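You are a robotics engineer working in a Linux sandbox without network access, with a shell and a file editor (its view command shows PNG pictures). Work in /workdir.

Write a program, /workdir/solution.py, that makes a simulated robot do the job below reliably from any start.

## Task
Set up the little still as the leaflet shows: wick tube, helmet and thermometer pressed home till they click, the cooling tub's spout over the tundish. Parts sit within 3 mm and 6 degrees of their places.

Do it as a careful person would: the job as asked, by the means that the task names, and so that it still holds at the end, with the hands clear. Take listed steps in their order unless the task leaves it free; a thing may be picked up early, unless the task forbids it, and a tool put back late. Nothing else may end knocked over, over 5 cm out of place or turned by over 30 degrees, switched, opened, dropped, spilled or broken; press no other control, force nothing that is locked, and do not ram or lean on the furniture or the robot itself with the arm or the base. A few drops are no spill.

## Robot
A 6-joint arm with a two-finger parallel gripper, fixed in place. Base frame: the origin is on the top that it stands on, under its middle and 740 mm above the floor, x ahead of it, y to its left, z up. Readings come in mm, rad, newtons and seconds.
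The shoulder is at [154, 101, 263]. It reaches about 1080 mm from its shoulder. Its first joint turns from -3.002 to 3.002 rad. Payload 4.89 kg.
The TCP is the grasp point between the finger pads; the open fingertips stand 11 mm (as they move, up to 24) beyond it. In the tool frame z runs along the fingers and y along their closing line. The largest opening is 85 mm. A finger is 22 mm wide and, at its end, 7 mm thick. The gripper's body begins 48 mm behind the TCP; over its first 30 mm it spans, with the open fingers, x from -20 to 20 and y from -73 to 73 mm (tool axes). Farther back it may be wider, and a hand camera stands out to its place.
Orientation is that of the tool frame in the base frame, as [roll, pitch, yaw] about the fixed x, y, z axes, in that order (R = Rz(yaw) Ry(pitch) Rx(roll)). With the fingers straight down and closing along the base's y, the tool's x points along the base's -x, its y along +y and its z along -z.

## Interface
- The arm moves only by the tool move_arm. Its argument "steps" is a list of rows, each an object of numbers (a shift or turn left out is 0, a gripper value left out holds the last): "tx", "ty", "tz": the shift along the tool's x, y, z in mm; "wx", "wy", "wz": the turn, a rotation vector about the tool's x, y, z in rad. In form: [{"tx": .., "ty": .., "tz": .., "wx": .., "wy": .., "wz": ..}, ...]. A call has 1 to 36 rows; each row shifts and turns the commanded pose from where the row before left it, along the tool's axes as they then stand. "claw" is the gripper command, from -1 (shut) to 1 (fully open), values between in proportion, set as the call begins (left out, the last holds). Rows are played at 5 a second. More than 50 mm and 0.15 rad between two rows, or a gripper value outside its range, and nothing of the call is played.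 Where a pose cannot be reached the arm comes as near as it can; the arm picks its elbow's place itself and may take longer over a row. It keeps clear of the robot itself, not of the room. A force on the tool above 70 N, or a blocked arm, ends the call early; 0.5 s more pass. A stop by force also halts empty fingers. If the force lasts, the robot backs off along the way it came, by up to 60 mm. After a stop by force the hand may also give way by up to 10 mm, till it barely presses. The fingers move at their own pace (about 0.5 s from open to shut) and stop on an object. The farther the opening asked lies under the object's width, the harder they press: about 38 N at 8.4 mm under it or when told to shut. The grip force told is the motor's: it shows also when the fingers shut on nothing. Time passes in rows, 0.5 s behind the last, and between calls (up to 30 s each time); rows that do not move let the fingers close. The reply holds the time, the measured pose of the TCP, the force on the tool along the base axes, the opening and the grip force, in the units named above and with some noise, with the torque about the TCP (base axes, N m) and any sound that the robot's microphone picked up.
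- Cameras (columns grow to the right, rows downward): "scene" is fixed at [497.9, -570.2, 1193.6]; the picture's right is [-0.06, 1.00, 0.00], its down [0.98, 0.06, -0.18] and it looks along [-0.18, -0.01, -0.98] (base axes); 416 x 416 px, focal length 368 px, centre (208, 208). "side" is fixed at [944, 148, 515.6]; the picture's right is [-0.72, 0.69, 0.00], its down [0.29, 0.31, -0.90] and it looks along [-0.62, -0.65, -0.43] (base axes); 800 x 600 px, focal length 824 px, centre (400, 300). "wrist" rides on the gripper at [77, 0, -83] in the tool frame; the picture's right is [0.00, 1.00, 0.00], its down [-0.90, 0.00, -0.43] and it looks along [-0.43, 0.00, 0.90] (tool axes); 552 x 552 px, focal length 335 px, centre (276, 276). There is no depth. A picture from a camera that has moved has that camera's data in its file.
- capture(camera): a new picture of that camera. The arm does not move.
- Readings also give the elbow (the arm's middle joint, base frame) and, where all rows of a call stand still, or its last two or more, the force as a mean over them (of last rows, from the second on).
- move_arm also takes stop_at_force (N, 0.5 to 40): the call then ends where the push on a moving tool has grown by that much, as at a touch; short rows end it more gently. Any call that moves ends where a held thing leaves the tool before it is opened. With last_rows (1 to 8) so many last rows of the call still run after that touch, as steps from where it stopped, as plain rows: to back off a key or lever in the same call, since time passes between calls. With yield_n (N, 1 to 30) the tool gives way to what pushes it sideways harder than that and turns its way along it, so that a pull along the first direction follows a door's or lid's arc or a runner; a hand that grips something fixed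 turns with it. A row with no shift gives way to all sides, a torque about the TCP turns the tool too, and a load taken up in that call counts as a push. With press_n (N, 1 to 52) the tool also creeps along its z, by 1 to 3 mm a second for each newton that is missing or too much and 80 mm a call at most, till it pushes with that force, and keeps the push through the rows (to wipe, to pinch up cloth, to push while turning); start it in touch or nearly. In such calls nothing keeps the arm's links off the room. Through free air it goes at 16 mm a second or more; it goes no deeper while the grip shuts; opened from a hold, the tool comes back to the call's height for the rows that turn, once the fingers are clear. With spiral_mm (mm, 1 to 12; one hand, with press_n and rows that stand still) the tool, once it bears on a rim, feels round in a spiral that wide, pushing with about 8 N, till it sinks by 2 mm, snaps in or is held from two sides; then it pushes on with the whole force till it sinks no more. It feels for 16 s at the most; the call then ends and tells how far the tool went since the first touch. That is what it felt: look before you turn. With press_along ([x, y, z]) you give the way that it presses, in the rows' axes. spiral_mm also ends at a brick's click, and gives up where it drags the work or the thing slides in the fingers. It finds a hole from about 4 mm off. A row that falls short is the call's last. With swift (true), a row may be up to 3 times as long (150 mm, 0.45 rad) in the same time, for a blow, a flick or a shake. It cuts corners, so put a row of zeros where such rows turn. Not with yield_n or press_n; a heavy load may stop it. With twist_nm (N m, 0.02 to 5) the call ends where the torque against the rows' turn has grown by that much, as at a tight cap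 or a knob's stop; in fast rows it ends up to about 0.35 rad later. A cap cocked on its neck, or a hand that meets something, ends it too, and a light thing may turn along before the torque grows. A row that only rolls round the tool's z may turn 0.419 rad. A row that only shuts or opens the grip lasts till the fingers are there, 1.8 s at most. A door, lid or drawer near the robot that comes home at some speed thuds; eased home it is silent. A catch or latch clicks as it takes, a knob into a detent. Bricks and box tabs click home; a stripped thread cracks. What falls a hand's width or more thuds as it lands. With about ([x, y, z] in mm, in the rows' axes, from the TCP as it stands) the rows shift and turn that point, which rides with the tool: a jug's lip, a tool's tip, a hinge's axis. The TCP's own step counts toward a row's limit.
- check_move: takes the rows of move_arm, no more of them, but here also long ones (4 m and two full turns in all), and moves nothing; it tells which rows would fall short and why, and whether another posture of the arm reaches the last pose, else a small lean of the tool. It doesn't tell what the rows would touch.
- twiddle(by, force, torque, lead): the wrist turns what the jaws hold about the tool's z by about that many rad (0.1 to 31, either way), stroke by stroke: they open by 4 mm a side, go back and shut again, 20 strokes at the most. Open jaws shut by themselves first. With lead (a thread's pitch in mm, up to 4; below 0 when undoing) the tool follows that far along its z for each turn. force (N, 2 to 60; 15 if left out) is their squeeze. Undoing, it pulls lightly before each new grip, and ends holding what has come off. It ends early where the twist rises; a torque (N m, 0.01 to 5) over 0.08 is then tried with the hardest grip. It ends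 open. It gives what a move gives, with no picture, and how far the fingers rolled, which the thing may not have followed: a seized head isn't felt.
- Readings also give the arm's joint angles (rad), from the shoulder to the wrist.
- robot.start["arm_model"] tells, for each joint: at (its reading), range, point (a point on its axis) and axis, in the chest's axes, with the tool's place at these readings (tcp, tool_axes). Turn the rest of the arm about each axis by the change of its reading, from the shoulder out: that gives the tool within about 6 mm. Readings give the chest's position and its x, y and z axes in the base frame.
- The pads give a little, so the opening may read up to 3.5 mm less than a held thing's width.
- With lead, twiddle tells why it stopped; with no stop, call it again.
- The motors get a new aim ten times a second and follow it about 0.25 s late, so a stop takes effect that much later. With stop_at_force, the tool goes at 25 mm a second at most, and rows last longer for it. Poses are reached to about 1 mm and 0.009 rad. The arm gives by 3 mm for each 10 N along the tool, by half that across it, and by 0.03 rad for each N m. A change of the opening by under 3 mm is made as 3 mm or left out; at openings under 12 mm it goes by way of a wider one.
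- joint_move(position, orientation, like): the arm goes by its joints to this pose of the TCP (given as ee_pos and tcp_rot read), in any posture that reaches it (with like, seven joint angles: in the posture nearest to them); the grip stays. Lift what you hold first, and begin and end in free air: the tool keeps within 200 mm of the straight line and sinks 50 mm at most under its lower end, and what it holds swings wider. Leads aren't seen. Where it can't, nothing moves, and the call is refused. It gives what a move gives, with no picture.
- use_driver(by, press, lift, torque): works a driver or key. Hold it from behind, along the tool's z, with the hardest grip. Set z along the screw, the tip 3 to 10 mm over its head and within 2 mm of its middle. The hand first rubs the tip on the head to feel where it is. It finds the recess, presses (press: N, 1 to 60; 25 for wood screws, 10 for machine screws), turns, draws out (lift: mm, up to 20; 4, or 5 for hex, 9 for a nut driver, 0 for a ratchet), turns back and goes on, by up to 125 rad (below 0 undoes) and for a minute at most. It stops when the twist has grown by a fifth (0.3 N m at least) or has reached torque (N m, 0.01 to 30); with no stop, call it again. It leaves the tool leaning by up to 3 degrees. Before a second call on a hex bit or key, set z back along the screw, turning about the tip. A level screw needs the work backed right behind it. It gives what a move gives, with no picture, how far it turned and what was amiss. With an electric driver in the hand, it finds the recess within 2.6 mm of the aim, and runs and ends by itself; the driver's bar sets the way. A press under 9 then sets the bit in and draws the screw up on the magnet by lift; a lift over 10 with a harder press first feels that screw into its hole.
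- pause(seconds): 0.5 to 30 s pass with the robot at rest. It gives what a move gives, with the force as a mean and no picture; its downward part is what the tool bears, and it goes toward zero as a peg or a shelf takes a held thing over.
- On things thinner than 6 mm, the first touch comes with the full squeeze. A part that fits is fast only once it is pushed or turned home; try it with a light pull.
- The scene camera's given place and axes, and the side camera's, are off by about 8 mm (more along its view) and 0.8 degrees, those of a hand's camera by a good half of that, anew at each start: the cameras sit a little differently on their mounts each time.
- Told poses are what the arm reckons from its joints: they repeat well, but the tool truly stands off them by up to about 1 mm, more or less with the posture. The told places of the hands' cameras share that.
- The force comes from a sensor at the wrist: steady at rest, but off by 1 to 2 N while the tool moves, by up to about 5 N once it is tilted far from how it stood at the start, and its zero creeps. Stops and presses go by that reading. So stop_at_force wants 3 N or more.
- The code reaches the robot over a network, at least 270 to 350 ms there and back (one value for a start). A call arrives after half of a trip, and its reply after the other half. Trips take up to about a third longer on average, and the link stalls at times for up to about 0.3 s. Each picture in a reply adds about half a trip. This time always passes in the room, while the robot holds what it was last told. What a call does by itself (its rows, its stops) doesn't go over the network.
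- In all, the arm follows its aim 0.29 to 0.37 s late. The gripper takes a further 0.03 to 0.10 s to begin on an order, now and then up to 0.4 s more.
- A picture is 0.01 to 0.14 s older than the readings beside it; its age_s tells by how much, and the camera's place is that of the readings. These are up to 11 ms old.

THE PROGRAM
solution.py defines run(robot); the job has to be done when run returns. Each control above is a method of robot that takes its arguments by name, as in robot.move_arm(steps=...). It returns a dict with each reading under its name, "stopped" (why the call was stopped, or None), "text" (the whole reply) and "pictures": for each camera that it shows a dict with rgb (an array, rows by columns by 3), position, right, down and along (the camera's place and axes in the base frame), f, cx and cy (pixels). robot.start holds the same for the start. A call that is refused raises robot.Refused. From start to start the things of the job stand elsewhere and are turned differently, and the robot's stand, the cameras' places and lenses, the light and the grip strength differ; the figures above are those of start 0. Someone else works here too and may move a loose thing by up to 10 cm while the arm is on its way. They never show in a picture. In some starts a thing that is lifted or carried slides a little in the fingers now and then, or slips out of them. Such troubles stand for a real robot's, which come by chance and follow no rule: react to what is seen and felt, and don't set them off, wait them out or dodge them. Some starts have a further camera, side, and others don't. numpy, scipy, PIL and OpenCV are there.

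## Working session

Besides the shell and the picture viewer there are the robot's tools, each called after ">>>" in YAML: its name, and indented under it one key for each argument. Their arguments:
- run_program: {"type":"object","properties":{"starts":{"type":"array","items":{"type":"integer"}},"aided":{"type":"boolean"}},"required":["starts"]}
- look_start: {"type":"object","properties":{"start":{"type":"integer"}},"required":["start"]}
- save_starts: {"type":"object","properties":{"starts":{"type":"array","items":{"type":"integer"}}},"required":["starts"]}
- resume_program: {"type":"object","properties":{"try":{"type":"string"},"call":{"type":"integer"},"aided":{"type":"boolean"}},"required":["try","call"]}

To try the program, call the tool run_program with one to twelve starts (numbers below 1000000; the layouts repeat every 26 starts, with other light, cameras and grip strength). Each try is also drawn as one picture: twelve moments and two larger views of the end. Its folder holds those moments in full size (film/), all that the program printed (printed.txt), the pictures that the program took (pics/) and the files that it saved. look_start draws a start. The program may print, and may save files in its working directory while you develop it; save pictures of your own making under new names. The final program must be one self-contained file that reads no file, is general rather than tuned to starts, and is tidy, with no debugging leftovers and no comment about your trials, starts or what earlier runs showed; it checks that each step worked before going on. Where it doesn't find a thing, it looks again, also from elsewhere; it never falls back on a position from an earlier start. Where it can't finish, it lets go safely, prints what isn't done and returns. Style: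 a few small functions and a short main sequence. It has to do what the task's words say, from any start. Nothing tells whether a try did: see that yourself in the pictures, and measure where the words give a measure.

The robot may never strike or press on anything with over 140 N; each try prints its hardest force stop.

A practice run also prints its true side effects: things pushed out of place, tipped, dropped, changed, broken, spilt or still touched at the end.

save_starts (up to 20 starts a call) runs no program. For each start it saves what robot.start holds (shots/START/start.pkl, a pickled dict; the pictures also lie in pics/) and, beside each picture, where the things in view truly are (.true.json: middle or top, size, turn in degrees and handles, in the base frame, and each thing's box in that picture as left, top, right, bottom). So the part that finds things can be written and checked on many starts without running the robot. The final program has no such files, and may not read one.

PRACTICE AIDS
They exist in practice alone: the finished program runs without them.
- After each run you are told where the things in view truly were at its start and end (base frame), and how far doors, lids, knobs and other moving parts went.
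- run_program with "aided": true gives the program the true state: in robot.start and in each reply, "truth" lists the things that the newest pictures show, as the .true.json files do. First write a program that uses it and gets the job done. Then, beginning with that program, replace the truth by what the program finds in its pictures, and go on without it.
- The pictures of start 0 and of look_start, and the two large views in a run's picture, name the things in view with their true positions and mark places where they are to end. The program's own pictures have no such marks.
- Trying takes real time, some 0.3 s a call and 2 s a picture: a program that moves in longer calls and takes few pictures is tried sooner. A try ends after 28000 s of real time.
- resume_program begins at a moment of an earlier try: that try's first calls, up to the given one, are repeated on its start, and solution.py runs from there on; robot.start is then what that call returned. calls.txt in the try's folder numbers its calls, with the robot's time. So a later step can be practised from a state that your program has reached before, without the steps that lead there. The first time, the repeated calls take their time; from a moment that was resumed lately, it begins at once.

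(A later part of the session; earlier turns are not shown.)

```bash
cd /workdir && cat src/f_arm.py src/g_plan.py src/h_move.py
```

```text
# ---------------------------------------------------------------- the arm's geometry

SHOULDER = np.array([60.0, 0.0, 263.0])
UPPER_ARM, FOREARM, WRIST_ASIDE, WRIST_AHEAD, HAND = 425.0, 392.0, 134.0, 100.0, 242.0
JOINT_LOW = np.array([-2.9, -0.9, 0.2, -1.05, 0.35, -2.9])
JOINT_HIGH = np.array([2.9, 1.9, 2.72, 4.6, 2.8, 2.9])
WIDE = 85.0
LENS = frame((77.1, 0, -83.6)) @ pitch(-np.arcsin(0.43)) @ spin(np.pi / 2)


def arm_chain(joints):
    """The tool's pose at these joint angles, and the places of the joints from the elbow out."""
    swing, shoulder, elbow, wrist, side, roll = joints
    upper = frame(SHOULDER) @ spin(swing) @ pitch(shoulder)
    fore = upper @ frame((0, 7, UPPER_ARM)) @ pitch(elbow)
    first = fore @ frame((0, 0, FOREARM)) @ pitch(-wrist)
    second = first @ frame((0, WRIST_ASIDE - 7, 0))
    third = second @ frame((WRIST_AHEAD, 0, 0), (-side, 0, 0))
    tool = third @ frame(turn=(-np.pi / 2, 0, 0)) @ frame((0, 0, HAND)) @ spin(roll + np.pi)
    return tool, np.array([pose[:3, 3] for pose in (fore @ frame((0, 130, 0)), fore, first, second, third, backed(tool, 160))])


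def arm_joints(tool, slack=0.0):
    """The elbow-up joint angles for a tool pose, or None where it is out of comfortable reach."""
    x, y, z = apply(tool, (0, 0, -HAND)) - SHOULDER
    if np.hypot(x, y) < WRIST_ASIDE + 20:
        return None
    swing = wrap(np.arctan2(y, x) - np.arcsin(WRIST_ASIDE / np.hypot(x, y)))
    axes = spin(-swing)[:3, :3] @ tool[:3, :3]
    side, lean = np.arccos(axes[1, 2]), np.arctan2(-axes[0, 2], -axes[2, 2])
    out = np.sqrt(x * x + y * y - WRIST_ASIDE ** 2) - WRIST_AHEAD * np.cos(lean)
    high = z + WRIST_AHEAD * np.sin(lean)
    bend = (out ** 2 + high ** 2 - UPPER_ARM ** 2 - FOREARM ** 2) / (2 * UPPER_ARM * FOREARM)
    if abs(bend) > 1:
        return None
    elbow = np.arccos(bend)
    shoulder = np.arctan2(out, high) - np.arctan2(FOREARM * np.sin(elbow), UPPER_ARM + FOREARM * bend)
    ahead = np.array([np.cos(lean), 0, -np.sin(lean)]) @ axes
    joints = np.array([swing, shoulder, elbow, shoulder + elbow - lean, side, np.arctan2(ahead[1], -ahead[0])])
    return joints if np.all((joints > JOINT_LOW - slack) & (joints < JOINT_HIGH + slack)) else None


def fingertip(opening):
    """How far the fingertips stand beyond the tool point."""
    return np.interp(opening, (0, 15, 30, 50, 70, 85), (23.9, 24.3, 23.8, 21.0, 16.3, 11.0))


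def hand_boxes(opening):
    """(low corner, high corner) of the boxes that make up the hand's +y half, in the tool frame."""
    gap, tip = opening / 2, fingertip(opening)
    return np.array([[(-8, gap, tip - 38), (8, gap + 7.5, tip)],
                     [(-11, gap, tip - 38), (11, gap + 7.5, tip - 2.5)],
                     [(-7.5, gap, tip - 38), (7.5, gap + 15, tip - 7)],
                     [(-14, gap, tip - 48), (14, gap + 21, tip - 38)],
                     [(-20, gap - 6, -95), (20, gap + 33, tip - 48)],
                     [(-20, 0, -95), (20, 45, -48)],
                     [(-38, 0, -150), (38, 55, -78)],
                     [(20, 0, -115), (102, 22, -66)]])


@lru_cache
def hand_corners(opening, boxes=8):
    """The corners of the hand's first boxes, on both sides."""
    picks = np.array(list(itertools.product((0, 1), repeat=3)))
    corners = hand_boxes(opening)[:boxes, picks, np.arange(3)]
    return np.vstack([corners, corners * (1, -1, 1)])


@lru_cache
def hand_balls(opening):
    """Balls (x, y, z, radius) that cover the hand's surface, in the tool frame."""
    groups = []
    for (low, high), step, radius in zip(hand_boxes(opening), (3, 3, 4, 6, 8, 10, 10, 10), (0, 0, 0, 2, 4, 5, 6, 6)):
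        axes = [np.linspace(a, b, int((b - a) / step) + 2) for a, b in zip(low, high)]
        grid = np.stack(np.meshgrid(*axes), axis=-1).reshape(-1, 3)
        skin = grid[((grid == low) | (grid == high)).any(axis=1)]
        groups.append(np.c_[skin, np.full(len(skin), radius)])
    return np.vstack(groups + [group * (1, -1, 1, 1) for group in groups])


def arm_balls(joints):
    """Balls that cover the elbow, the forearm and the wrist, with a margin."""
    housing, elbow, *wrist = arm_chain(joints)[1]
    centres = np.vstack([housing, np.linspace(elbow, wrist[0], 7), wrist[1:], (wrist[-2] + wrist[-1]) / 2])
    return np.c_[centres, [85, 80] + [66] * 6 + [68, 64, 52, 56]]


def placed(pose, balls):
    return np.c_[apply(pose, balls[:, :3]), balls[:, 3]]


def gaps(balls, things):
    """How far the balls stay from the table, and from each of the things near them."""
    centres, radii = balls[:, :3], balls[:, 3]
    low, high = centres.min(0) - radii.max(), centres.max(0) + radii.max()
    found = [np.min(centres[:, 2] - radii)]
    for thing in things:
        middle, reach = thing.middle, thing.shape.reach + 25
        if np.linalg.norm(middle - np.clip(middle, low, high)) < reach:
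            back = inverse(thing.pose)
            local = apply(back, centres)
            span = (thing.shape.middle - thing.shape.low + 25) + radii[:, None]
            near = np.all(np.abs(local - thing.shape.middle) < span, axis=1)
            found.append(np.min(thing.shape.distance(local[near]) - radii[near], initial=25))
    return np.array(found)


# ---------------------------------------------------------------- choosing grasps and paths

PLAY = 13.0         # the jaws open this much wider than what they take
HOVER = 65.0        # the hand looks at a part from this far behind its grasp
ABOVE = 18.0        # a part is aimed from this far over the rim of its seat
MARGIN = 14.0       # kept from everything while under way


@dataclass
class Plan:
    cost: float
    width: float = 0.0
    lift: float = 0.0
    pick: np.ndarray = None     # the tool's pose as it takes the part
    drop: np.ndarray = None     # and as it lets it go


def load_balls(shape, pose):
    return np.c_[apply(pose, shape.cloud), np.zeros(len(shape.cloud))]


def body_gaps(tool, opening, things):
    """The gaps round the hand and the arm; a negative one where the pose is out of reach."""
    joints = arm_joints(tool, 0.05)
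    if joints is None:
        return np.array([-1.0])
    return np.r_[gaps(placed(tool, hand_balls(round(opening))), things), gaps(arm_balls(joints), things)]


def tightness(found):
    return np.sum(7 * np.exp(-found / 3)) if found.min() > 1 else np.inf


def slant(tools):
    return 4 * np.arccos(np.clip(-tools[..., 2, 2], -1, 1)) ** 2 + 6 * np.abs(tools[..., 2, 1])


def posture_cost(tool, start):
    """How awkward a tool pose is, coming from the joint angles `start`."""
    joints = arm_joints(tool)
    if joints is None:
        return np.inf
    margin = np.minimum(joints - JOINT_LOW, JOINT_HIGH - joints)
    return slant(tool) + np.sum(3 * np.exp(-margin / 0.1)) + 0.3 * abs(joints[5] - start[5])


def cheapest(options, bounds, extra, limit):
    """The option with the least bound + extra(option, what is left of the limit), and that sum."""
    best = None
    for index in np.argsort(bounds):
        if bounds[index] >= limit:
            break
        cost = bounds[index] + extra(options[index], limit - bounds[index])
        if cost < limit:
            best, limit = options[index], cost
    return best, np.inf if best is None else limit


def access_cost(tool, width, things, lift, limit):
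    """How tight it is to come to this pose along the fingers, to shut them, and to lift."""
    opening, worst = min(width + PLAY, WIDE), 0.0
    steps = [(backed(tool, distance), opening) for distance in (0, HOVER, 15, 35)]
    for pose, gap in steps + [(raised(tool, height), width) for height in (0, lift / 2, lift)]:
        worst = max(worst, tightness(body_gaps(pose, gap, things)))
        if worst >= limit:
            break
    return worst


def grasps(part):
    """Ways to hold a part: (the tool's pose in its frame, its width there, how loose that hold is)."""
    line = np.outer(np.linspace(-5, 5, 21), UP)
    for lean, depth, aside in itertools.product(np.radians(np.arange(0, 360, 15)), (10, 7, 5, 3, 1), (0, -3, 3, -6, 6)):
        tips = pitch(lean) @ frame((aside, 0, depth))
        across, _, beyond = apply(inverse(tips), line).T
        covered = np.mean((np.abs(across) < 9) & (beyond < -0.7))
        if covered > 0.45:
            for grip, width, drawback in part.grips:
                yield backed(grip @ tips, fingertip(width)), width, 6 * (1 - covered) + 0.2 * (10 - depth) + 0.4 * abs(aside) + drawback


def fits_in_hand(part, grasp, width):
    """Whether only the pads touch the part."""
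    for pose, opening in ((grasp, width + 5), (backed(grasp, 12), width + PLAY), (backed(grasp, 30), width + PLAY)):
        balls = placed(pose, hand_balls(round(opening)))
        if np.min(part.shape.distance(balls[:, :3]) - balls[:, 3]) < 1.2:
            return False
    return True


def lift_height(part, things):
    """How far a part has to rise to come free, or as free as it can."""
    heights = np.arange(5, 60, 3)
    room = np.array([gaps(load_balls(part.shape, raised(part.pose, height)), things).min() for height in heights])
    closing_in = (np.maximum.accumulate(room) > np.maximum(room + 2, 4)).cumsum() > 0
    return heights[np.argmax(np.where(closing_in, 0, np.minimum(room, MARGIN)))]


def over_table(tools, width):
    """Those of the tool poses that point no higher than level and keep the hand off the table."""
    corners = hand_corners(round(width)).reshape(-1, 3)
    return tools[(np.min(tools[:, 2, :3] @ corners.T, axis=1) + tools[:, 2, 3] > 1) & (tools[:, 2, 2] < 0.3)]


def best_tool(tools, width, things, lift, awkwardness, limit):
    """Of some tool poses, the one that is easiest to get to, and its cost."""
    tools = tools[slant(tools) < min(limit, slant(tools).min() + 3)]
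    bounds = [awkwardness(tool) for tool in tools]
    return cheapest(tools, bounds, lambda tool, left: access_cost(tool, width, things, lift, left), limit)


def plan_move(part, goals, entry, things, awkwardness):
    """The best way to take a part from where it lies to one of the goals, or None."""
    starts, lift = part.likenesses(part.pose), lift_height(part, things)
    options, best, patience = [], None, np.inf
    for grasp, width, looseness in grasps(part):
        picks, drops = (over_table(poses @ grasp, width) for poses in (starts, goals))
        if len(picks) and len(drops):
            options.append((looseness + slant(picks).min() + slant(drops).min(), looseness, grasp, width, picks, drops))
    for bound, looseness, grasp, width, picks, drops in sorted(options, key=lambda option: option[0]):
        limit = best.cost if best else 40.0
        if bound < limit - 1.5 and patience > 0 and fits_in_hand(part, grasp, width):
            patience -= 1
            drop, setting = best_tool(drops, width, things, entry + ABOVE, awkwardness, limit - looseness - slant(picks).min())
            pick, taking = best_tool(picks, width, things, lift, awkwardness, limit - looseness - setting)
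            if pick is not None:
                best = Plan(looseness + taking + setting, width, lift, pick, drop)
                patience = min(patience, best.cost ** 2 / 2)
    return best


def plan_regrip(part, spots, things, awkwardness):
    """A way to lay a part on a free spot, less tipped if possible, where it can be taken better."""
    ways = {round(tilt_of(way) / 0.2): way for way in rests(part.shape) if tilt_of(way) < tilt_of(part.pose) + 0.2}
    free = [spot for spot in spots if gaps(np.array([[*spot + 30 * UP, part.shape.reach]]), things)[1:].min(initial=25) > 20]
    found = []
    for spot, turn, way in itertools.product(free, np.radians(np.arange(0, 360, 60)), ways.values()):
        laid = replace(part, pose=frame(spot) @ spin(turn) @ way)
        plan = plan_move(part, part.likenesses(laid.pose), 0, things, awkwardness)
        if plan:
            onward = plan_move(laid, part.likenesses(part.home), part.entry, things, awkwardness)
            found.append((plan.cost + (onward.cost if onward else 40 + 20 * tilt_of(way)), plan))
            if min(cost for cost, _ in found) < 20 + 3 * len(found):
                break
    if not found:
        raise Trouble("there is no way to take hold of it")
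    return min(found, key=lambda option: option[0])[1]


def straight(start, goal):
    turn = turn_between(start, goal)
    return lambda s: frame(s * (goal[:3, 3] - start[:3, 3])) @ start @ frame(turn=s * turn)


def sweep(start, goal):
    """The way that turns all joints evenly."""
    first, last = arm_joints(start, 0.1), arm_joints(goal, 0.1)
    return lambda s: arm_chain(first + s * (last - first))[0]


def through(poses):
    """The way through poses that are all turned alike."""
    points = np.array([pose[:3, 3] for pose in poses])
    gone = np.r_[0, np.cumsum(np.linalg.norm(np.diff(points, axis=0), axis=1))]
    return lambda s: frame([np.interp(s * gone[-1], gone, axis) for axis in points.T] - points[0]) @ poses[0]


def strides(way, step):
    """How many steps of this length a way takes; turning counts by the sweep of the hand."""
    poses = [way(s) for s in np.linspace(0, 1, 9)]
    return int(8 * max(max(np.multiply(apart(a, b), (1, 320))) for a, b in zip(poses, poses[1:])) / step) + 1


def is_clear(way, room, need):
    shares = np.linspace(0, 1, strides(way, 18) + 1)
    return all(room(way(s)) >= need for s in np.random.default_rng(0).permutation(shares))


def stairs(pose, room):
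    """Paths that lead up from a pose, round whatever is in the way, and end with room to move off."""
    ways = unit(np.array([UP] + [(np.cos(a), np.sin(a), rise) for rise in (1.5, 0.2) for a in np.arange(8) * np.pi / 4]))
    path, gap = [pose], room(pose)
    found = [path] if gap >= MARGIN else []
    while (path[-1][2, 3] < 420 or not found) and len(path) < 40:
        step, need = (6, min(gap, max(gap - 1, 4))) if gap < MARGIN else (24, MARGIN)
        onward = raised(path[-1], step)
        if room(onward) < min(gap + 3, MARGIN):
            onward = max((frame(step * way) @ path[-1] for way in ways), key=lambda pose: room(pose) + pose[2, 3] / 3)
        path, gap = path + [onward], room(onward)
        if gap < need:
            break
        found += [path] * bool(gap >= MARGIN)
    return found


def find_route(start, goal, room):
    """The lowest of the ways up, across and down along which `room(tool)` stays wide enough."""
    if apart(start, goal)[1] < 0.3 and is_clear(straight(start, goal), room, np.clip(room(start) - 2, 4, MARGIN)):
        return [straight(start, goal)]
    pairs = itertools.product(stairs(start, room), stairs(goal, room))
    for up, down in sorted(pairs, key=lambda pair: pair[0][-1][2, 3] + pair[1][-1][2, 3]):
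        if is_clear(sweep(up[-1], down[-1]), room, MARGIN - 1):
            return [through(up), sweep(up[-1], down[-1]), through(down[::-1])]
    return None


# ---------------------------------------------------------------- moving

class Arm:
    """The robot, what it holds, and the things that it knows of."""

    def __init__(self, robot, things):
        self.robot, self.reply, self.things = robot, robot.start, things
        self.opening = WIDE
        self.load = self.in_hand = None
        self.mount, self.wood = np.eye(4), None
        self.floor = -np.inf        # the tool stays above this while things are unaccounted for
        self.shunned = []           # tool poses that did not work out
        self.heard = ""

    @property
    def tool(self):
        return frame(self.reply["ee_pos"], Rotation.from_euler("xyz", self.reply["tcp_rot"]).as_rotvec())

    @property
    def force(self):
        return np.array(self.reply["wrist_force"])

    @property
    def clicked(self):
        """Whether something has snapped home and not popped out again."""
        return max(self.heard.rfind("snap"), self.heard.rfind("click")) > self.heard.rfind("pop")

    def others(self, *left_out):
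        return [thing for thing in self.things if thing.pose is not None and thing not in left_out]

    def room(self, tool):
        """The least gap round the arm and its load at a tool pose."""
        things = self.others(self.load)
        gap = min(body_gaps(tool, self.opening, things).min(), tool[2, 3] - self.floor + MARGIN)
        if self.load and gap > 0:
            gap = min(gap, gaps(load_balls(self.load.shape, tool @ self.in_hand), things).min())
        return gap

    def awkwardness(self, tool):
        cost = posture_cost(tool, np.delete(self.reply["joint angles"], 2))
        return cost + sum(5 * np.exp(-np.dot(apart(tool, failed), (1 / 60, 2))) for failed in self.shunned if cost < np.inf)

    def play(self, poses, **options):
        """Plays the steps between the poses; tells why they stopped early, if they did."""
        steps = [(*(inverse(a) @ b)[:3, 3], *turn_between(a, b)) for a, b in zip(poses, poses[1:])]
        rows = [dict(zip(("tx", "ty", "tz", "wx", "wy", "wz"), map(float, step))) for step in steps]
        for first in range(0, len(rows), 36):
            self.reply = self.robot.move_arm(steps=rows[first:first + 36], **options)
            self.heard += str(self.reply.get("heard", ""))
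            if self.load:
                self.load.pose = self.tool @ self.in_hand
                if self.reply["gripper_width"] < self.opening - 5:
                    self.load = None
                    raise Trouble("it slipped out of the fingers")
            if self.reply["stopped"]:
                break
        return self.reply["stopped"]

    def follow(self, way):
        """Runs along a way, easing in and out."""
        count = int(1.6 * strides(way, 30 if self.load else 44)) + 1
        shares = (1 - np.cos(np.linspace(0, np.pi, count + 1))) / 2
        stopped = self.play([way(s) for s in shares])
        if stopped:
            raise Trouble(f"the arm was stopped: {stopped}")

    def shift(self, offset):
        self.follow(straight(self.tool, frame(offset) @ self.tool))

    def settle(self, goal, within=0.3):
        """Takes out what is left between the tool and its goal."""
        for _ in range(4):
            distance, angle = apart(self.tool, goal)
            if distance < within and angle < within / 100:
                return
            if distance > 40:
                break
            self.follow(straight(self.tool, goal))
        if apart(self.tool, goal)[0] > within + 1.5:
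            raise Trouble("the arm does not get there")

    def travel(self, goal, within=3.0):
        route = find_route(self.tool, goal, self.room)
        if route is None:
            raise Trouble("there is no free way")
        for way in route:
            if strides(way, 1) > 1:
                self.follow(way)
        self.settle(goal, within)

    def feel(self, goal, force, step=3.0):
        """Goes straight to the goal, stopping at a touch; tells whether there was one."""
        way = straight(self.tool, goal)
        return self.play([way(s) for s in np.linspace(0, 1, strides(way, step) + 1)], stop_at_force=force)

    def jaws(self, opening):
        self.opening = min(opening, WIDE)
        self.play([np.eye(4)] * 4, claw=2 * self.opening / WIDE - 1)

    def grip(self, part, width):
        """Shuts the jaws on a part that stands between them."""
        self.jaws(0)
        self.opening = self.reply["gripper_width"]
        if abs(self.opening - width) > 4.5:
            raise Trouble("the jaws did not take it")
        self.load, self.in_hand = part, inverse(self.tool) @ part.pose

    def release(self):
        """Opens the jaws a little, if they are shut on something, and draws them back."""
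        self.load = None
        if self.reply["grip_force"] > 5:
            self.jaws(self.opening + PLAY)
        if self.room(backed(self.tool, HOVER)) > min(self.room(self.tool), 2):
            self.follow(straight(self.tool, backed(self.tool, HOVER)))

    def look(self):
        picture = self.robot.capture(camera="wrist")["pictures"]["wrist"]
        return View(picture, self.mount, self.reply["gripper_width"], self.wood)

    def look_at(self, point, distance, earlier=(), slope=1.13, side=None, subject=None):
        """A view of a point from a free spot, away from the earlier ones, and not past other things."""
        options, costs, others = [], [], self.others(subject)
        for turn, rise, farther in itertools.product(np.radians(np.arange(0, 360, 20)), (1.5, 1.3, 1.13, 0.95, 0.8), (0, 35, 90)):
            camera = frame(point) @ spin(turn) @ pitch(-rise - np.pi / 2) @ frame((0, 0, -distance - farther), (0, 0, -np.pi / 2))
            alike = sum(np.exp(-np.linalg.norm(camera[:3, 2] - unit(point - view.pose[:3, 3])) / 0.3) for view in earlier)
            aside = 0 if side is None else 3 * abs(wrap(turn - side))
            options.append(camera @ inverse(LENS))
            costs.append(self.awkwardness(options[-1]) + 8 * abs(rise - slope) + 12 * alike + aside + farther / 12)

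        def drawback(tool, _):
            if self.room(tool) < MARGIN + 4:
                return np.inf
            return 10 * hidden(point + grid(8, 8, 8).reshape(-1, 3), (tool @ LENS)[:3, 3], others).mean()

        tool, _ = cheapest(options, costs, drawback, np.inf)
        if tool is None:
            raise Trouble("there is no spot to look from")
        self.travel(tool, 10)
        return self.look()

    def look_round(self, point, distance, count, subject=None):
        """Views of a point from several sides."""
        views = []
        for _ in range(count):
            views.append(self.look_at(point, distance, views, subject=subject))
        return views
```

```bash
cd /workdir && cat src/i_look.py src/j_job.py
```

```text
# ---------------------------------------------------------------- looking round

OVER_LEAFLET, OVER_PARTS = 305.0, 120.0     # heights at which the tool clears these
TABLE = (540, 285)                          # half the length and width that parts lie in, round the board


def find_board(arm, board, scene):
    """Finds the base board from high over the spot that the scene camera watches, or from round it."""
    eye, along = scene.pose[:3, 3], scene.pose[:3, 2]
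    for offset in sorted(grid(150, 150, 150).reshape(-1, 3), key=np.linalg.norm):
        spot = eye - along * eye[2] / along[2] + offset
        with suppress(Trouble):
            view = arm.look_at(spot, 500, slope=1.5)
            found = sightings(board.shape, Clues([view], frame(spot), (330, 330), 5, []), [], rests(board.shape)[:1], 3)
            if found and found[0][0] > 0.3:
                board.pose, arm.wood = found[0][1], view.wood
                return view
    raise Trouble("the base board is not in sight")


def find_leaflet(arm, leaflet, board, views):
    """Finds the leaflet, which stands behind the board and faces it."""
    behind, turns = board.pose @ frame((0, 270, 0)), np.radians(np.arange(-15, 16, 3))
    for x in (0, -200, 200):
        with suppress(Trouble):
            views.append(arm.look_at(apply(board.pose, (x, 200, 100)), 540, slope=0.95, side=heading(-board.pose[:3, 1])))
        score, pose = combed(leaflet.shape, views, behind, (420, 60), turns)
        if score > 0.25:
            break
    leaflet.pose = pose


def calibrate_on(arm, board, high):
    """Finds how the camera sits on the hand, and just where the board lies."""
    views, ahead = [high], heading(board.pose[:3, 0])
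    for quarter, x in enumerate((70, -70, -70, 70)):
        side = ahead + (quarter + 0.5) * np.pi / 2
        views.append(arm.look_at(apply(board.pose, (x, 0, 30)), 260, slope=(1.13, 1.3)[quarter % 2], side=side))
    board.pose, arm.mount = calibrate(board.shape, board.pose, views, (10, 10, 8, 6, 4, 3, 2, 1.5, 1, 1))
    if agreement(board.shape, board.pose, views, [])[0] < 0.35:
        raise Trouble("the base board does not show as it should")
    return views


def survey(arm, board, distance, rows=(-90, 70)):
    """Views that cover the table in rows along the board."""
    views = []
    for row, y in enumerate(rows):
        for x in np.arange(-400, 401, 200) * (-1) ** row:
            with suppress(Trouble):
                views.append(arm.look_at(apply(board.pose, (x, y, 0)), distance, slope=1.5, side=heading(y * board.pose[:3, 1])))
    return views


def find_rack(arm, rack, pipe, board, views):
    """Finds the rack by the swan neck that stands in it."""
    known = arm.others()
    found = sightings(pipe.shape, Clues(views, board.pose, TABLE, 3, known), known, [raised(rests(pipe.shape)[0], rack.top)], 3)
    if found and found[0][0] > 0.35:
        pipe.pose = found[0][1]
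        pipe.pose = fit(pipe.shape, pipe.pose, best_views(views, pipe.middle), ON_TABLE, known, count=500)
        rack.pose = raised(pipe.pose, -pipe.pose[2, 3])


def find_parts(arm, parts, views, patch, half_sizes):
    """Finds parts in the views, with closer looks wherever a missing one may be; tells whether all were found."""
    visited = []
    for hunch in identify(parts, views, patch, half_sizes, arm.others(), ((0.5, 4), (0.45, 10))):
        missing = [part for part in parts if part.pose is None]
        if missing and len(visited) < 4 + len(parts) and all(np.linalg.norm(hunch - place) > 35 for place in visited):
            visited.append(hunch)
            with suppress(Trouble):
                identify(missing, arm.look_round(hunch, 225, 3), frame(hunch * (1, 1, 0)), (45, 45), arm.others(), ((0.28, 2),))
    return all(part.pose is not None for part in parts)


def find_everything(arm, board, rack, leaflet, wall, parts):
    """Maps the table; parts that are not found now are searched for when their turn comes."""
    scene = View(arm.robot.start["pictures"]["scene"])
    arm.floor = OVER_LEAFLET
    high = find_board(arm, board, scene)
    wall.pose = board.pose @ frame((0, 460, 0))
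    find_leaflet(arm, leaflet, board, [scene, high])
    arm.floor = OVER_PARTS
    views = calibrate_on(arm, board, high) + survey(arm, board, 330)
    leaflet.pose = fit(leaflet.shape, leaflet.pose, views, ON_TABLE, spans=(6, 4, 2, 1))
    find_rack(arm, rack, next(part for part in parts if part.bridges_to), board, views)
    find_parts(arm, parts, views, board.pose, TABLE)
    arm.floor = -np.inf


def locate(part, views, others):
    """Fits a part to some views, or fails if the last one doesn't show it about where it was."""
    shifts = grid(6, 6, 1).reshape(-1, 3)
    scores = agreement(part.shape, part.pose, views, others, shifts) - 0.015 * np.linalg.norm(shifts, axis=1)
    pose = refined(part.shape, frame(shifts[scores.argmax()]) @ part.pose, views, others)
    if agreement(part.shape, pose, views[-1:], others)[0] < 0.2:
        raise Trouble("it is not where it was")
    part.pose = pose


def search(arm, part, board):
    """Finds a part anew: where it was last, then round there, then all over the table."""
    last, part.pose = part.pose, None
    arm.floor = OVER_PARTS
    try:
        if last is not None:
            spot = apply(last, part.shape.middle) * (1, 1, 0)
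            with suppress(Trouble):
                if find_parts(arm, [part], arm.look_round(spot, 300, 3), frame(spot), (170, 170)):
                    return
        for distance, rows in ((330, (-90, 70)), (330, (200, 330)), (280, (-130, 20))):
            if find_parts(arm, [part], survey(arm, board, distance, rows), board.pose @ frame((0, np.mean(rows), 0)), TABLE):
                return
        raise Trouble(f"the {part.name} is nowhere in sight")
    finally:
        arm.floor = -np.inf


def study(arm, part, board):
    """Finds just how a part lies, by close views from two sides."""
    for _ in range(2):
        if part.pose is not None:
            with suppress(Trouble):
                return locate(part, arm.look_round(part.middle, 150 + part.shape.reach, 2, part), arm.others(part))
        search(arm, part, board)


# ---------------------------------------------------------------- putting the still together

FIRM, HARD = 9.0, 52.0      # pushes, in newtons, that bed a part down and that make any catch take


def take(arm, part, plan):
    """Goes to a part, making sure up to the last that it is there, grips it and lifts it."""
    planned, grasp, views = part.pose, inverse(part.pose) @ plan.pick, []
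    arm.jaws(plan.width + PLAY)
    arm.travel(backed(plan.pick, HOVER), 1)
    for distance in (HOVER, 0):
        views.append(arm.look())
        locate(part, views, arm.others(part))
        pick = part.nearest(part.pose, planned) @ grasp
        if max(np.divide(apart(pick, plan.pick), (6, 0.2))) > 1:
            raise Trouble("it has moved")
        arm.settle(backed(pick, distance))
        if distance and arm.feel(pick, 6, 5):
            raise Trouble("something is in the fingers' way")
    arm.grip(part, plan.width)
    with suppress(Trouble):
        locate(part, [arm.look()], arm.others(part))
    arm.in_hand = inverse(arm.tool) @ part.pose
    arm.shift(UP * plan.lift)


def check_hold(arm, view):
    """Measures how the load has slid or swung between the pads, if it shows well enough."""
    part, tool = arm.load, arm.tool
    across, closing, along = tool[:3, :3].T
    down, pads = unit(closing * closing[2] - UP), apply(tool, (0, 0, fingertip(arm.opening) - 8))
    turns = [0.03 * np.r_[np.cross(axis, part.middle - pads), axis] for axis in (closing, across, along)]
    freedoms = np.array([np.r_[way, 0, 0, 0] for way in (down, np.cross(down, closing), closing)] + turns)

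    def merit(pose):
        distance, angle = apart(pose, part.pose)
        return agreement(part.shape, pose, [view], [])[0] - min(0.004 * distance + 0.3 * angle, 0.1)

    for widest in (15, 90):
        guesses = [nudged(part.pose, np.r_[slide * down, swing * closing], pads)
                   for slide in range(0, 13, 2) for swing in np.radians(np.arange(-widest, widest + 1, 5))]
        best = max((fit(part.shape, pose, [view], freedoms, count=500, hold=(10, 400, 200, 30, 100, 100))
                    for pose in [part.pose, *sorted(guesses, key=merit)[-4:]]), key=merit)
        if merit(best) > 0.15:
            part.pose, arm.in_hand = best, inverse(tool) @ best
            return


def arm_error(arm, view, board):
    """The shift by which the board shows off its place: the arm's own error in this posture."""
    return fit(board.shape, board.pose, [view], ON_TABLE[:2], arm.others(board), count=900, hold=10) @ inverse(board.pose)


def sighted(arm, thing, mouth, radius, views, error=np.eye(4)):
    """A copy of a thing, shifted so that the portion round its mouth suits the views."""
    portion = thing.shape.portion(lambda points: np.linalg.norm(points - mouth, axis=1) < radius)
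    return replace(thing, pose=fit(portion, error @ thing.pose, views, ON_TABLE[:2], arm.others(thing), count=400, hold=20))


def aim(arm, part, board):
    """From over the seat, finds the tool's pose that puts the load into it."""
    view = arm.look()
    check_hold(arm, view)
    error, far = arm_error(arm, view, board), part.bridges_to
    seen = replace(part, base=sighted(arm, part.base, part.seat + UP * part.entry, 22 + part.shape.half[1], [view], error),
                   bridges_to=far and sighted(arm, far, far.crown, 25, [view], error))
    return part.nearest(seen.home, part.pose) @ inverse(arm.in_hand)


def lower(arm, part, drop):
    """Feels the load down into its seat, down a chamfer or round a spiral if need be; tells whether it is in."""
    arm.settle(raised(drop, part.entry + 4), 0.2)
    if not arm.feel(raised(drop, -6), 7, 2):
        raise Trouble("there is nothing where its seat should be")
    for feeling in ({}, {"spiral_mm": 4}):
        if arm.tool[2, 3] - drop[2, 3] > part.slack:
            arm.play([np.eye(4)] * 9, press_n=12, press_along=[float(-z) for z in arm.tool[2, :3]], **feeling)
    return arm.tool[2, 3] - drop[2, 3] <= part.slack


def press(arm, unloaded, force):
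    """Pushes straight down, harder and harder, up to a force or a click."""
    for _ in range(14):
        push = arm.force - unloaded
        if arm.clicked or push[2] > force:
            break
        arm.shift((*0.08 * push[:2], -2.2))


def ease(arm, unloaded):
    """Gives way till the hand hardly presses any more."""
    for _ in range(5):
        push = arm.force - unloaded
        if push[2] < 6 and np.linalg.norm(push[:2]) < 2.5:
            break
        arm.shift((*0.1 * push[:2], 0.15 * max(push[2] - 2, 0)))


def seat(arm, part, drop):
    """Lowers the load and presses it home; tells whether it is in."""
    unloaded = arm.force
    entered = lower(arm, part, drop)
    if entered:
        press(arm, unloaded, HARD if part.clicks else FIRM)
    ease(arm, unloaded)
    return arm.clicked or (entered and (not part.clicks or arm.tool[2, 3] - drop[2, 3] < part.slack / 2))


def put(arm, part, drop, board):
    """Carries the load to its seat and leaves it there, pressed home if it is to click."""
    height = part.entry + ABOVE
    for _ in range(4):
        arm.travel(raised(drop, height), 1)
        planned, drop = drop, aim(arm, part, board)
        if max(np.divide(apart(drop, planned), (12, 0.15))) > 1:
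            tools = part.likenesses(part.home) @ inverse(arm.in_hand)
            drop, _ = best_tool(tools, arm.opening, arm.others(part), height, arm.awkwardness, 40)
            if drop is None:
                raise Trouble("it has swung too far in the fingers")
        elif seat(arm, part, drop):
            part.pose = drop @ arm.in_hand
            return arm.release()
        else:
            arm.shift(UP * (drop[2, 3] + height - arm.tool[2, 3]))
    raise Trouble("it does not go into its seat")


def push_home(arm, part):
    """Presses on a part's top with the shut fingertips."""
    top = apply(part.pose, part.crown)
    tools = [frame(top) @ spin(turn) @ pitch(np.pi) @ frame((0, 0, -fingertip(0))) for turn in np.radians(np.arange(0, 360, 15))]
    tool, _ = best_tool(np.array(tools), 0, arm.others(part), 25, arm.awkwardness, 40)
    if tool is None:
        raise Trouble("there is no way to press on it")
    arm.jaws(0)
    arm.travel(raised(tool, 25), 0.3)
    unloaded = arm.force
    if arm.feel(raised(tool, -5), 7, 2):
        press(arm, unloaded, HARD)
        ease(arm, unloaded)
    arm.shift(UP * HOVER)
    arm.jaws(WIDE)


def misfit(arm, part, board):
    """Looks at a part in its seat from two sides; tells how far off it is, in shares of what is allowed."""
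    others, home = arm.others(part), part.nearest(part.home, part.pose)
    views = [arm.look()]
    with suppress(Trouble):
        views.append(arm.look_at(apply(home, part.shape.middle), 140 + part.shape.reach, views, subject=part))
    for view in views:
        view.told = inverse(arm_error(arm, view, board)) @ view.told
    part.pose = fit(part.shape, turned(part.shape, home, views, others), views, TWISTS, others,
                    spans=(4, 3, 3, 2, 2, 1.5, 1.5, 1, 1, 1), count=500, hold=(3, 3, 3, 0.3, 0.3, 3))
    if agreement(part.shape, part.pose, views, others)[0] < 0.2:
        return np.inf, views
    home = part.nearest(part.home, part.pose)
    x, y, z = part.middle - apply(home, part.shape.middle)
    return max(np.hypot(x, y) / 3, z / 3, apart(part.pose, home)[1] / 0.07), views


def note_seated(arm, part, views):
    """Notes a seated part as upright and at its seat's height, with its mouth where the views show it."""
    x, y, _ = apply(part.pose, part.crown)
    part.pose = frame((x, y, part.home[2, 3])) @ spin(heading(part.pose[:3, 0]))
    part.pose = sighted(arm, part, part.crown, 12 + 1.2 * part.shape.half[1], views).pose


def set_down(arm, drop):
    """Puts the load down gently, the tool at about this pose, and lets go of it."""
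    arm.travel(raised(drop, next((height for height in (10, 20, 35) if arm.room(raised(drop, height)) > 3), 60)))
    arm.feel(raised(drop, -6), 6, 2)
    arm.release()


def let_go(arm, plan):
    """Frees the hand after a mishap; a loose load goes back to where it was taken from."""
    with suppress(Trouble):
        if arm.load and not arm.clicked:
            set_down(arm, plan.pick)
            return
    with suppress(Trouble):
        if arm.load:
            arm.feel(raised(arm.tool, -arm.tool[2, 3]), 6)
        arm.release()


def install(arm, part, board, spots):
    """Puts one part in its place, trying again after a mishap."""
    for attempt in range(8):
        if attempt or part.pose is None or tilt_of(part.pose) > 0.1:
            study(arm, part, board)
        plan, arm.heard = None, ""
        try:
            plan = plan_move(part, part.likenesses(part.home), part.entry, arm.others(part), arm.awkwardness)
            if plan is None:
                plan = plan_regrip(part, spots, arm.others(part), arm.awkwardness)
                take(arm, part, plan)
                set_down(arm, plan.drop)
                continue
            take(arm, part, plan)
            put(arm, part, plan.drop, board)
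            if part.clicks and not arm.clicked:
                push_home(arm, part)
            off, views = misfit(arm, part, board)
            if arm.clicked if part.clicks else off < 1 + 0.06 * attempt:
                return note_seated(arm, part, views)
            raise Trouble("it does not sit right")
        except Trouble as trouble:
            print(f"{part.name}: {trouble}")
            arm.shunned += [plan.pick, plan.drop] if plan else []
            let_go(arm, plan)
            if arm.clicked:
                return note_seated(arm, part, [])
    raise Trouble(f"the {part.name} could not be put in place")


def run(robot):
    board, rack = Thing("base board", board_shape(), top=16), Thing("rack", rack_shape(), top=8)
    leaflet, wall = Thing("leaflet", leaflet_shape()), Thing("wall", wall_shape())
    parts = still_parts(board)
    arm = Arm(robot, [*parts, board, rack, leaflet, wall, Thing("stand", stand_shape(), pose=np.eye(4))])
    try:
        find_everything(arm, board, rack, leaflet, wall, parts)
        spots = [part.middle * (1, 1, 0) for part in parts if part.pose is not None]
        while parts:
            install(arm, parts[0], board, sorted(spots, key=lambda spot: np.linalg.norm(spot - board.middle)))
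            print(f"{parts.pop(0).name}: in place")
    except Trouble as trouble:
        print(f"Stopped, as {trouble}. Not done: {', '.join(part.name for part in parts)}.")
```

```bash
cd /workdir && cat dev/build.sh dev/spy.py dev/world.py dev/resume.py dev/sub.py dev/see.py dev/tr.sh dev/plan1.py; ls runs | tail -12; df -h /workdir | tail -1; free -m
```

```text
#!/bin/bash
# build.sh [extra files]: concatenates src/*.py (+extras) into solution.py
cd /workdir; cat src/*.py "$@" | python -c "import sys; open('solution.py','w').write(sys.stdin.read().rstrip()+'\n')"; python -m py_compile solution.py && wc -l solution.py


import pickle,time,sys,traceback
np.set_printoptions(precision=1,suppress=True,linewidth=200,legacy='1.25')
LOG=[]; TXT=open('trace.txt','w'); S=None; STOP=None
def say(*a): print(f'#{S.n}',*a,file=TXT,flush=True)
def stack():
    f=sys._getframe(2); out=[]; part=''
    while f:
        n=f.f_code.co_name
        if n in ('install',): part=f.f_locals['part'].name
        if n not in ('look','wrapped','run','<module>','play','<genexpr>') and f.f_globals is globals(): out.append(n)
        f=f.f_back
    return part+':'+'<'.join(o for o in out if o!='install')
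class Spy:
    def __init__(s,r): s.r=r; s.start=r.start; s.Refused=r.Refused; s.truth={t['name'].split()[-1]:t for t in r.start.get('truth',[])}; s.last=r.start; s.n=0; s.arm=None
    def move_arm(s,**k):
        s.n+=1; s.last=r=s.r.move_arm(**k)
        if (r['stopped'] and 'as was asked' not in r['stopped']) or 'press_n' in k or 'heard' in r['text']: say('   MOVE',stack(),[a for a in k if a not in('steps','press_along')],' | '.join(l.split(';')[0] for l in r['text'].split('\n') if not l.startswith(('chest','joint','elbow','tcp_rot','time','ee_pos','torque','grip_f','mean'))))
        return r
    def capture(s,**k):
        s.n+=1; c=s.r.capture(**k)
        for t in c.get('truth',[]):
            n=t['name'].split()[-1]; o=s.truth.get(n); s.truth[n]=t
            if o and np.linalg.norm(np.subtract(o['centre'],t['centre']))>3 and not (s.cur and tn(s.cur)==n and not stack().count('take')): say('   TRUTH MOVED',n,o['centre'],t['centre'],t['tilt'])
        for p in c['pictures'].values():
            p=dict(p); p['rgb']=cv2.imencode('.jpg',p['rgb'],[1,93,cv2.IMWRITE_JPEG_SAMPLING_FACTOR,cv2.IMWRITE_JPEG_SAMPLING_FACTOR_444])[1]
            a=s.arm; LOG.append((stack(),p,{k:v for k,v in s.last.items() if k!='pictures'},c.get('truth'),dict(n=s.n,mount=a.mount,wood=a.wood,load=a.load and a.load.name,poses={t.name:t.pose for t in a.things})))
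        return c
    cur=None
def tn(p): return {'wick tube':'tube','swan neck':'pipe','base board':'board'}.get(p.name,p.name)
def terr(p):
    t=S.truth.get(tn(p))
    if t is None or p.pose is None: return 'none' if p.pose is None else f'{p.middle} tilt {np.degrees(tilt_of(p.pose)):.0f}'
    h=apply(p.pose,p.shape.hull); c=p.middle if p.name not in('worm',) else p.middle
    y=''
    if p.fold!=ROUND and t['tilt']<10: y=f" yaw {np.degrees(wrap(heading(p.pose[:3,0])-np.radians(t['yaw']-90*(p.name=='tub')),2*np.pi/p.fold)):.1f}"
    return f"err {c-t['centre']} tilt {np.degrees(tilt_of(p.pose)):.1f}/{t['tilt']}{y}"
def hook(name,after,before=None):
    f=globals()[name]
    def wrapped(*a,**k):
        b=before(*a) if before else None; t0=time.process_time()
        try: r=f(*a,**k)
        except Trouble as e: say(' ',name,'TROUBLE',e); raise
        m=after(r,b,*a)
        if m is not None: say(' ',name,m,*([f'{time.process_time()-t0:.0f}s'] if time.process_time()-t0>8 else []))
        return r
    globals()[name]=wrapped
class Quit(BaseException): pass
def _inst(arm,part,*a):
    S.cur=part; say('==',part.name,S.last['time'])
    if STOP==part.name: raise Quit
def _fe(r,b,arm,board,rack,leaf,wall,parts):
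    for p in parts: say('    ',p.name,terr(p))
    t=S.truth.get('leaflet'); return f"mount {arm.mount[:3,3]} board {board.pose[:2,3]} leaflet {leaf.pose[:2,3]} {t and t['centre']} rack {rack.pose is not None and (inverse(board.pose)@rack.pose)[:3,3]}"
_init=Arm.__init__
def _i(s,*a): _init(s,*a); S.arm=s
Arm.__init__=_i
hook('install',lambda *a:None,_inst); hook('find_everything',_fe)
hook('find_board',lambda v,b,arm,board,sc:f"{agreement(board.shape,board.pose,[v],[])[0]:.2f} {board.pose[:2,3]}")
hook('combed',lambda r,b,*a:f"{r[0]:.2f}")
hook('calibrate_on',lambda V,b,arm,board,h:f"{agreement(board.shape,board.pose,V,[])[0]:.2f}")
hook('survey',lambda V,b,*a:len(V))
hook('identify',lambda r,b,parts,views,*a:f"found {[(p.name,round(agreement(p.shape,p.pose,best_views(views,p.middle),S.arm.others(p))[0],2)) for p in b if p.pose is not None]} missing {[p.name for p in parts if p.pose is None]}",lambda parts,*a:[p for p in parts if p.pose is None])
hook('locate',lambda r,b,p,v,o:f"{agreement(p.shape,p.pose,v[-1:],o)[0]:.2f} moved {p.pose[:3,3]-b[:3,3]} {terr(p)}",lambda p,*a:p.pose)
hook('plan_move',lambda r,b,p,*a:r and f"cost {r.cost:.1f} w {r.width} lift {r.lift} lean {np.degrees(np.pi-tilt_of(r.pick)):.0f}/{np.degrees(np.pi-tilt_of(r.drop)):.0f} at {r.pick[:3,3]}")
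hook('plan_regrip',lambda *a:'')
hook('take',lambda r,b,arm,*a:f"width {arm.opening} F {arm.force}")
hook('check_hold',lambda r,b,arm,v:f"{agreement(arm.load.shape,arm.load.pose,[v],[])[0]:.2f} d {(arm.in_hand-b)[:3,3]} {np.degrees(b[:3,:3]@turn_between(b,arm.in_hand))} {terr(arm.load)}",lambda arm,v:arm.in_hand.copy())
hook('sighted',lambda r,b,arm,t,m,rad,v,e=np.eye(4):f"{t.name} {e[:2,3]} + {(r.pose-t.pose-e)[:2,3]}")
hook('lower',lambda r,b,arm,p,drop:f"{r} {(arm.tool-drop)[:3,3]} F {arm.force-b}",lambda arm,*a:arm.force)
hook('press',lambda r,b,arm,u,f:f"clicked {arm.clicked} sank {(arm.tool-b[0])[:3,3]} calls {S.n-b[1]} F {arm.force-u}",lambda arm,u,f:(arm.tool,S.n))
hook('misfit',lambda r,b,arm,p,bo:f"{r[0]:.2f} score {agreement(p.shape,p.pose,r[1],arm.others(p))[0]:.2f} d {p.middle-apply(p.nearest(p.home,p.pose),p.shape.middle)} {terr(p)}")
for _n in ('put','push_home','set_down','search','study','let_go'): hook(_n,(lambda *a:None) if _n=='put' else (lambda *a:''))
_run=run; _print=print
def print(*a,**k):
    if 'file' in k: return _print(*a,**k)
    say('PRINT',*a)
    if 'in place' not in str(a[0]) or 'Stopped' in str(a[0]): _print(*a)
def run(robot):
    global S
    S=Spy(robot)
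    try: _run(S)
    except Quit: pass
    except Exception: say(traceback.format_exc()); raise
    finally: pickle.dump(LOG,open('log.pkl','wb')); pickle.dump({t.name:t.pose for t in S.arm.things},open('poses.pkl','wb')); say('END',S.last['time'],time.process_time())
exec(open('/workdir/dev/see.py').read().split("if __name__")[0])
np.set_printoptions(precision=1,suppress=True,linewidth=200,legacy='1.25')
board, rack = Thing("base board", board_shape(), top=16), Thing("rack", rack_shape(), top=8)
leaflet, wall = Thing("leaflet", leaflet_shape()), Thing("wall", wall_shape())
parts=still_parts(board); stand=Thing("stand", stand_shape(), pose=np.eye(4))
T=[*parts,board,rack,leaflet,wall,stand]; P={t.name:t for t in T}
def at(L,n):
    l=next(l for l in L if l[4]['n']==n)
    for t in T: t.pose=l[4]['poses'][t.name]
    return l
def armat(l):
    class R: start=l[2]
    a=Arm(R,T); a.mount,a.wood=l[4]['mount'],l[4]['wood']; return a
def tru(l,p): return next((t for t in l[3] or [] if t['name'].split()[-1]=={'wick tube':'tube','swan neck':'pipe','base board':'board'}.get(p.name,p.name)),None)

def restore(robot,run_,n):
    L=pickle.load(open(f'/workdir/runs/{run_}/log.pkl','rb')); st=next(l for l in L if l[4]['n']>n)[4]; del L
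    board, rack = Thing("base board", board_shape(), top=16), Thing("rack", rack_shape(), top=8)
    leaflet, wall = Thing("leaflet", leaflet_shape()), Thing("wall", wall_shape())
    parts = still_parts(board)
    arm = Arm(robot, [*parts, board, rack, leaflet, wall, Thing("stand", stand_shape(), pose=np.eye(4))])
    for t in arm.things: t.pose=st['poses'][t.name]
    arm.mount,arm.wood,arm.opening=st['mount'],st['wood'],robot.start['gripper_width']; S.n=n
    if st['load']: arm.load=next(p for p in parts if p.name==st['load']); arm.in_hand=inverse(arm.tool)@arm.load.pose
    return arm,board,parts
def carry_on(run_,n,first,last):
    def go(robot):
        arm,board,parts=restore(robot,run_,n); names=[p.name for p in parts]
        spots=sorted([p.middle*(1,1,0) for p in parts[names.index(first):]],key=lambda s:np.linalg.norm(s-board.middle))
        for p in parts[names.index(first):names.index(last)+1]: install(arm,p,board,spots); print(p.name,': in place')
    return go
def sub(f,*pairs):
    p='/workdir/src/'+f+'.py' if '/' not in f else f; s=open(p).read()
    for a,b in zip(pairs[::2],pairs[1::2]):
        assert s.count(a)==1,(f,s.count(a),a)
        s=s.replace(a,b)
    open(p,'w').write(s)
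# see.py run/start pattern [cols size] : sheet of the logged pictures whose tag matches
exec(open('/workdir/dev/bundle.py').read())
import re
def getlog(r): return pickle.load(open(glob.glob(f'/workdir/runs/{r}/log.pkl')[0],'rb'))
def viewof(l,mount=None): return View(dec(l[1]),l[4]['mount'] if mount is None else mount,l[2]['gripper_width'],l[4]['wood'])
if __name__=='__main__':
    L=getlog(sys.argv[1]); ims=[]; cols=int(sys.argv[3]) if len(sys.argv)>3 else 3; size=int(sys.argv[4]) if len(sys.argv)>4 else 552
    for l in L:
        tag=f"#{l[4]['n']} {l[0]}"
        if re.search(sys.argv[2],tag): ims.append(label(cv2.resize(np.ascontiguousarray(dec(l[1])['rgb'][...,::-1]),(size,size),interpolation=cv2.INTER_AREA),tag[:60]))
    print(len(ims)); sheet('see',ims[:24],cols)
#!/bin/bash
# tr.sh run part-regex : trace lines of those parts
awk -v pat="$2" '/ == /{on=($0~pat)} on' /workdir/runs/$1/trace.txt | cut -c1-${3:-170}
exec(open('/workdir/dev/bundle.py').read())
np.set_printoptions(precision=1,suppress=True,linewidth=200,legacy='1.25')
board=Thing('board',board_shape(),top=16); parts=still_parts(board); rack=Thing('rack',rack_shape(),top=8); leaf=Thing('leaflet',leaflet_shape()); stand=Thing('stand',stand_shape(),pose=np.eye(4)); wall=Thing('wall',wall_shape())
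class R: pass
def tipped(p,t,turn):
    way=min(rests(p.shape),key=lambda r:abs(np.degrees(tilt_of(r))-t['tilt']))
    return frame([*t['centre'][:2],max(0,t['foot_top_z'][0])])@spin(turn)@way
for s in map(int,sys.argv[1:]):
    T={t['name'].split()[-1]:t for f in glob.glob(f'shots/{s}/pics/*.true.json') for t in json.load(open(f))['things']}
    if 'pipe' not in T: print(s,'no pipe'); continue
    r=R(); r.start=pickle.load(open(f'shots/{s}/start.pkl','rb')); arm=Arm(r,parts+[board,rack,leaf,stand,wall])
    for n,p in zip(NAMES,parts):
        t=T.get(tname(n)); p.pose=None if t is None else tipped(p,t,np.radians(t['yaw'])) if t['tilt'] else truepose(n,t)
    rack.pose=raised(parts[10].pose,-39.5); board.pose=rack.pose@frame((-226.4,-73,0)); wall.pose=board.pose@frame((0,460,0))
    leaf.pose=frame([*T['leaflet']['centre'][:2],0])@spin(np.radians(T['leaflet']['yaw'])) if 'leaflet' in T else board.pose@frame((-280,290,0))
    out=[]; spots=sorted([p.middle*(1,1,0) for p in parts if p.pose is not None],key=lambda q:np.linalg.norm(q-board.middle)); at=toolof(r.start)
    for p in parts:
        for k in range(3):
            if p.pose is None: break
            t0=time.time(); th=arm.others(p); pl=plan_move(p,p.likenesses(p.home),p.entry,th,arm.awkwardness); re=pl is None
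            if re:
                try: pl=plan_regrip(p,spots,th,arm.awkwardness)
                except Trouble: out.append(f'{p.name[:4]} NONE {time.time()-t0:.0f}s'); break
            t1=time.time(); arm.opening=pl.width+PLAY; r0=find_route(at,backed(pl.pick,HOVER),arm.room)
            arm.load,arm.in_hand,arm.opening=p,inverse(pl.pick)@p.pose,pl.width
            r1=find_route(raised(pl.pick,pl.lift),raised(pl.drop,p.entry+ABOVE),arm.room); arm.load=None
            tl=np.degrees(tilt_of(p.pose)); p.pose=pl.drop@arm.in_hand; at=backed(pl.drop,HOVER)
            if re or tl>3 or pl.cost>14 or r0 is None or r1 is None or time.time()-t0>15: out.append(f"{p.name[:4]} t{tl:.0f}{'->%d'%np.degrees(tilt_of(p.pose)) if re else ''} c{pl.cost:.0f} {np.degrees(np.pi-tilt_of(pl.pick)):.0f}/{np.degrees(np.pi-tilt_of(pl.drop)):.0f} {'X0' if r0 is None else ''}{'X1' if r1 is None else ''} {t1-t0:.0f}+{time.time()-t1:.0f}s")
            if not re: break
        p.pose=p.home
    print(s,' | '.join(out),flush=True)
015_start10
015_start23
015_start32
015_start8
016_start32
017_start23
017_start29
017_start4
017_start40
017_start45
017_start48
017_start8
/dev/vda        252G  3.4G   78G   5% /
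               total        used        free      shared  buff/cache   available
Mem:            3984         358        3555          13         302        3625
Swap:              0           0           0
```

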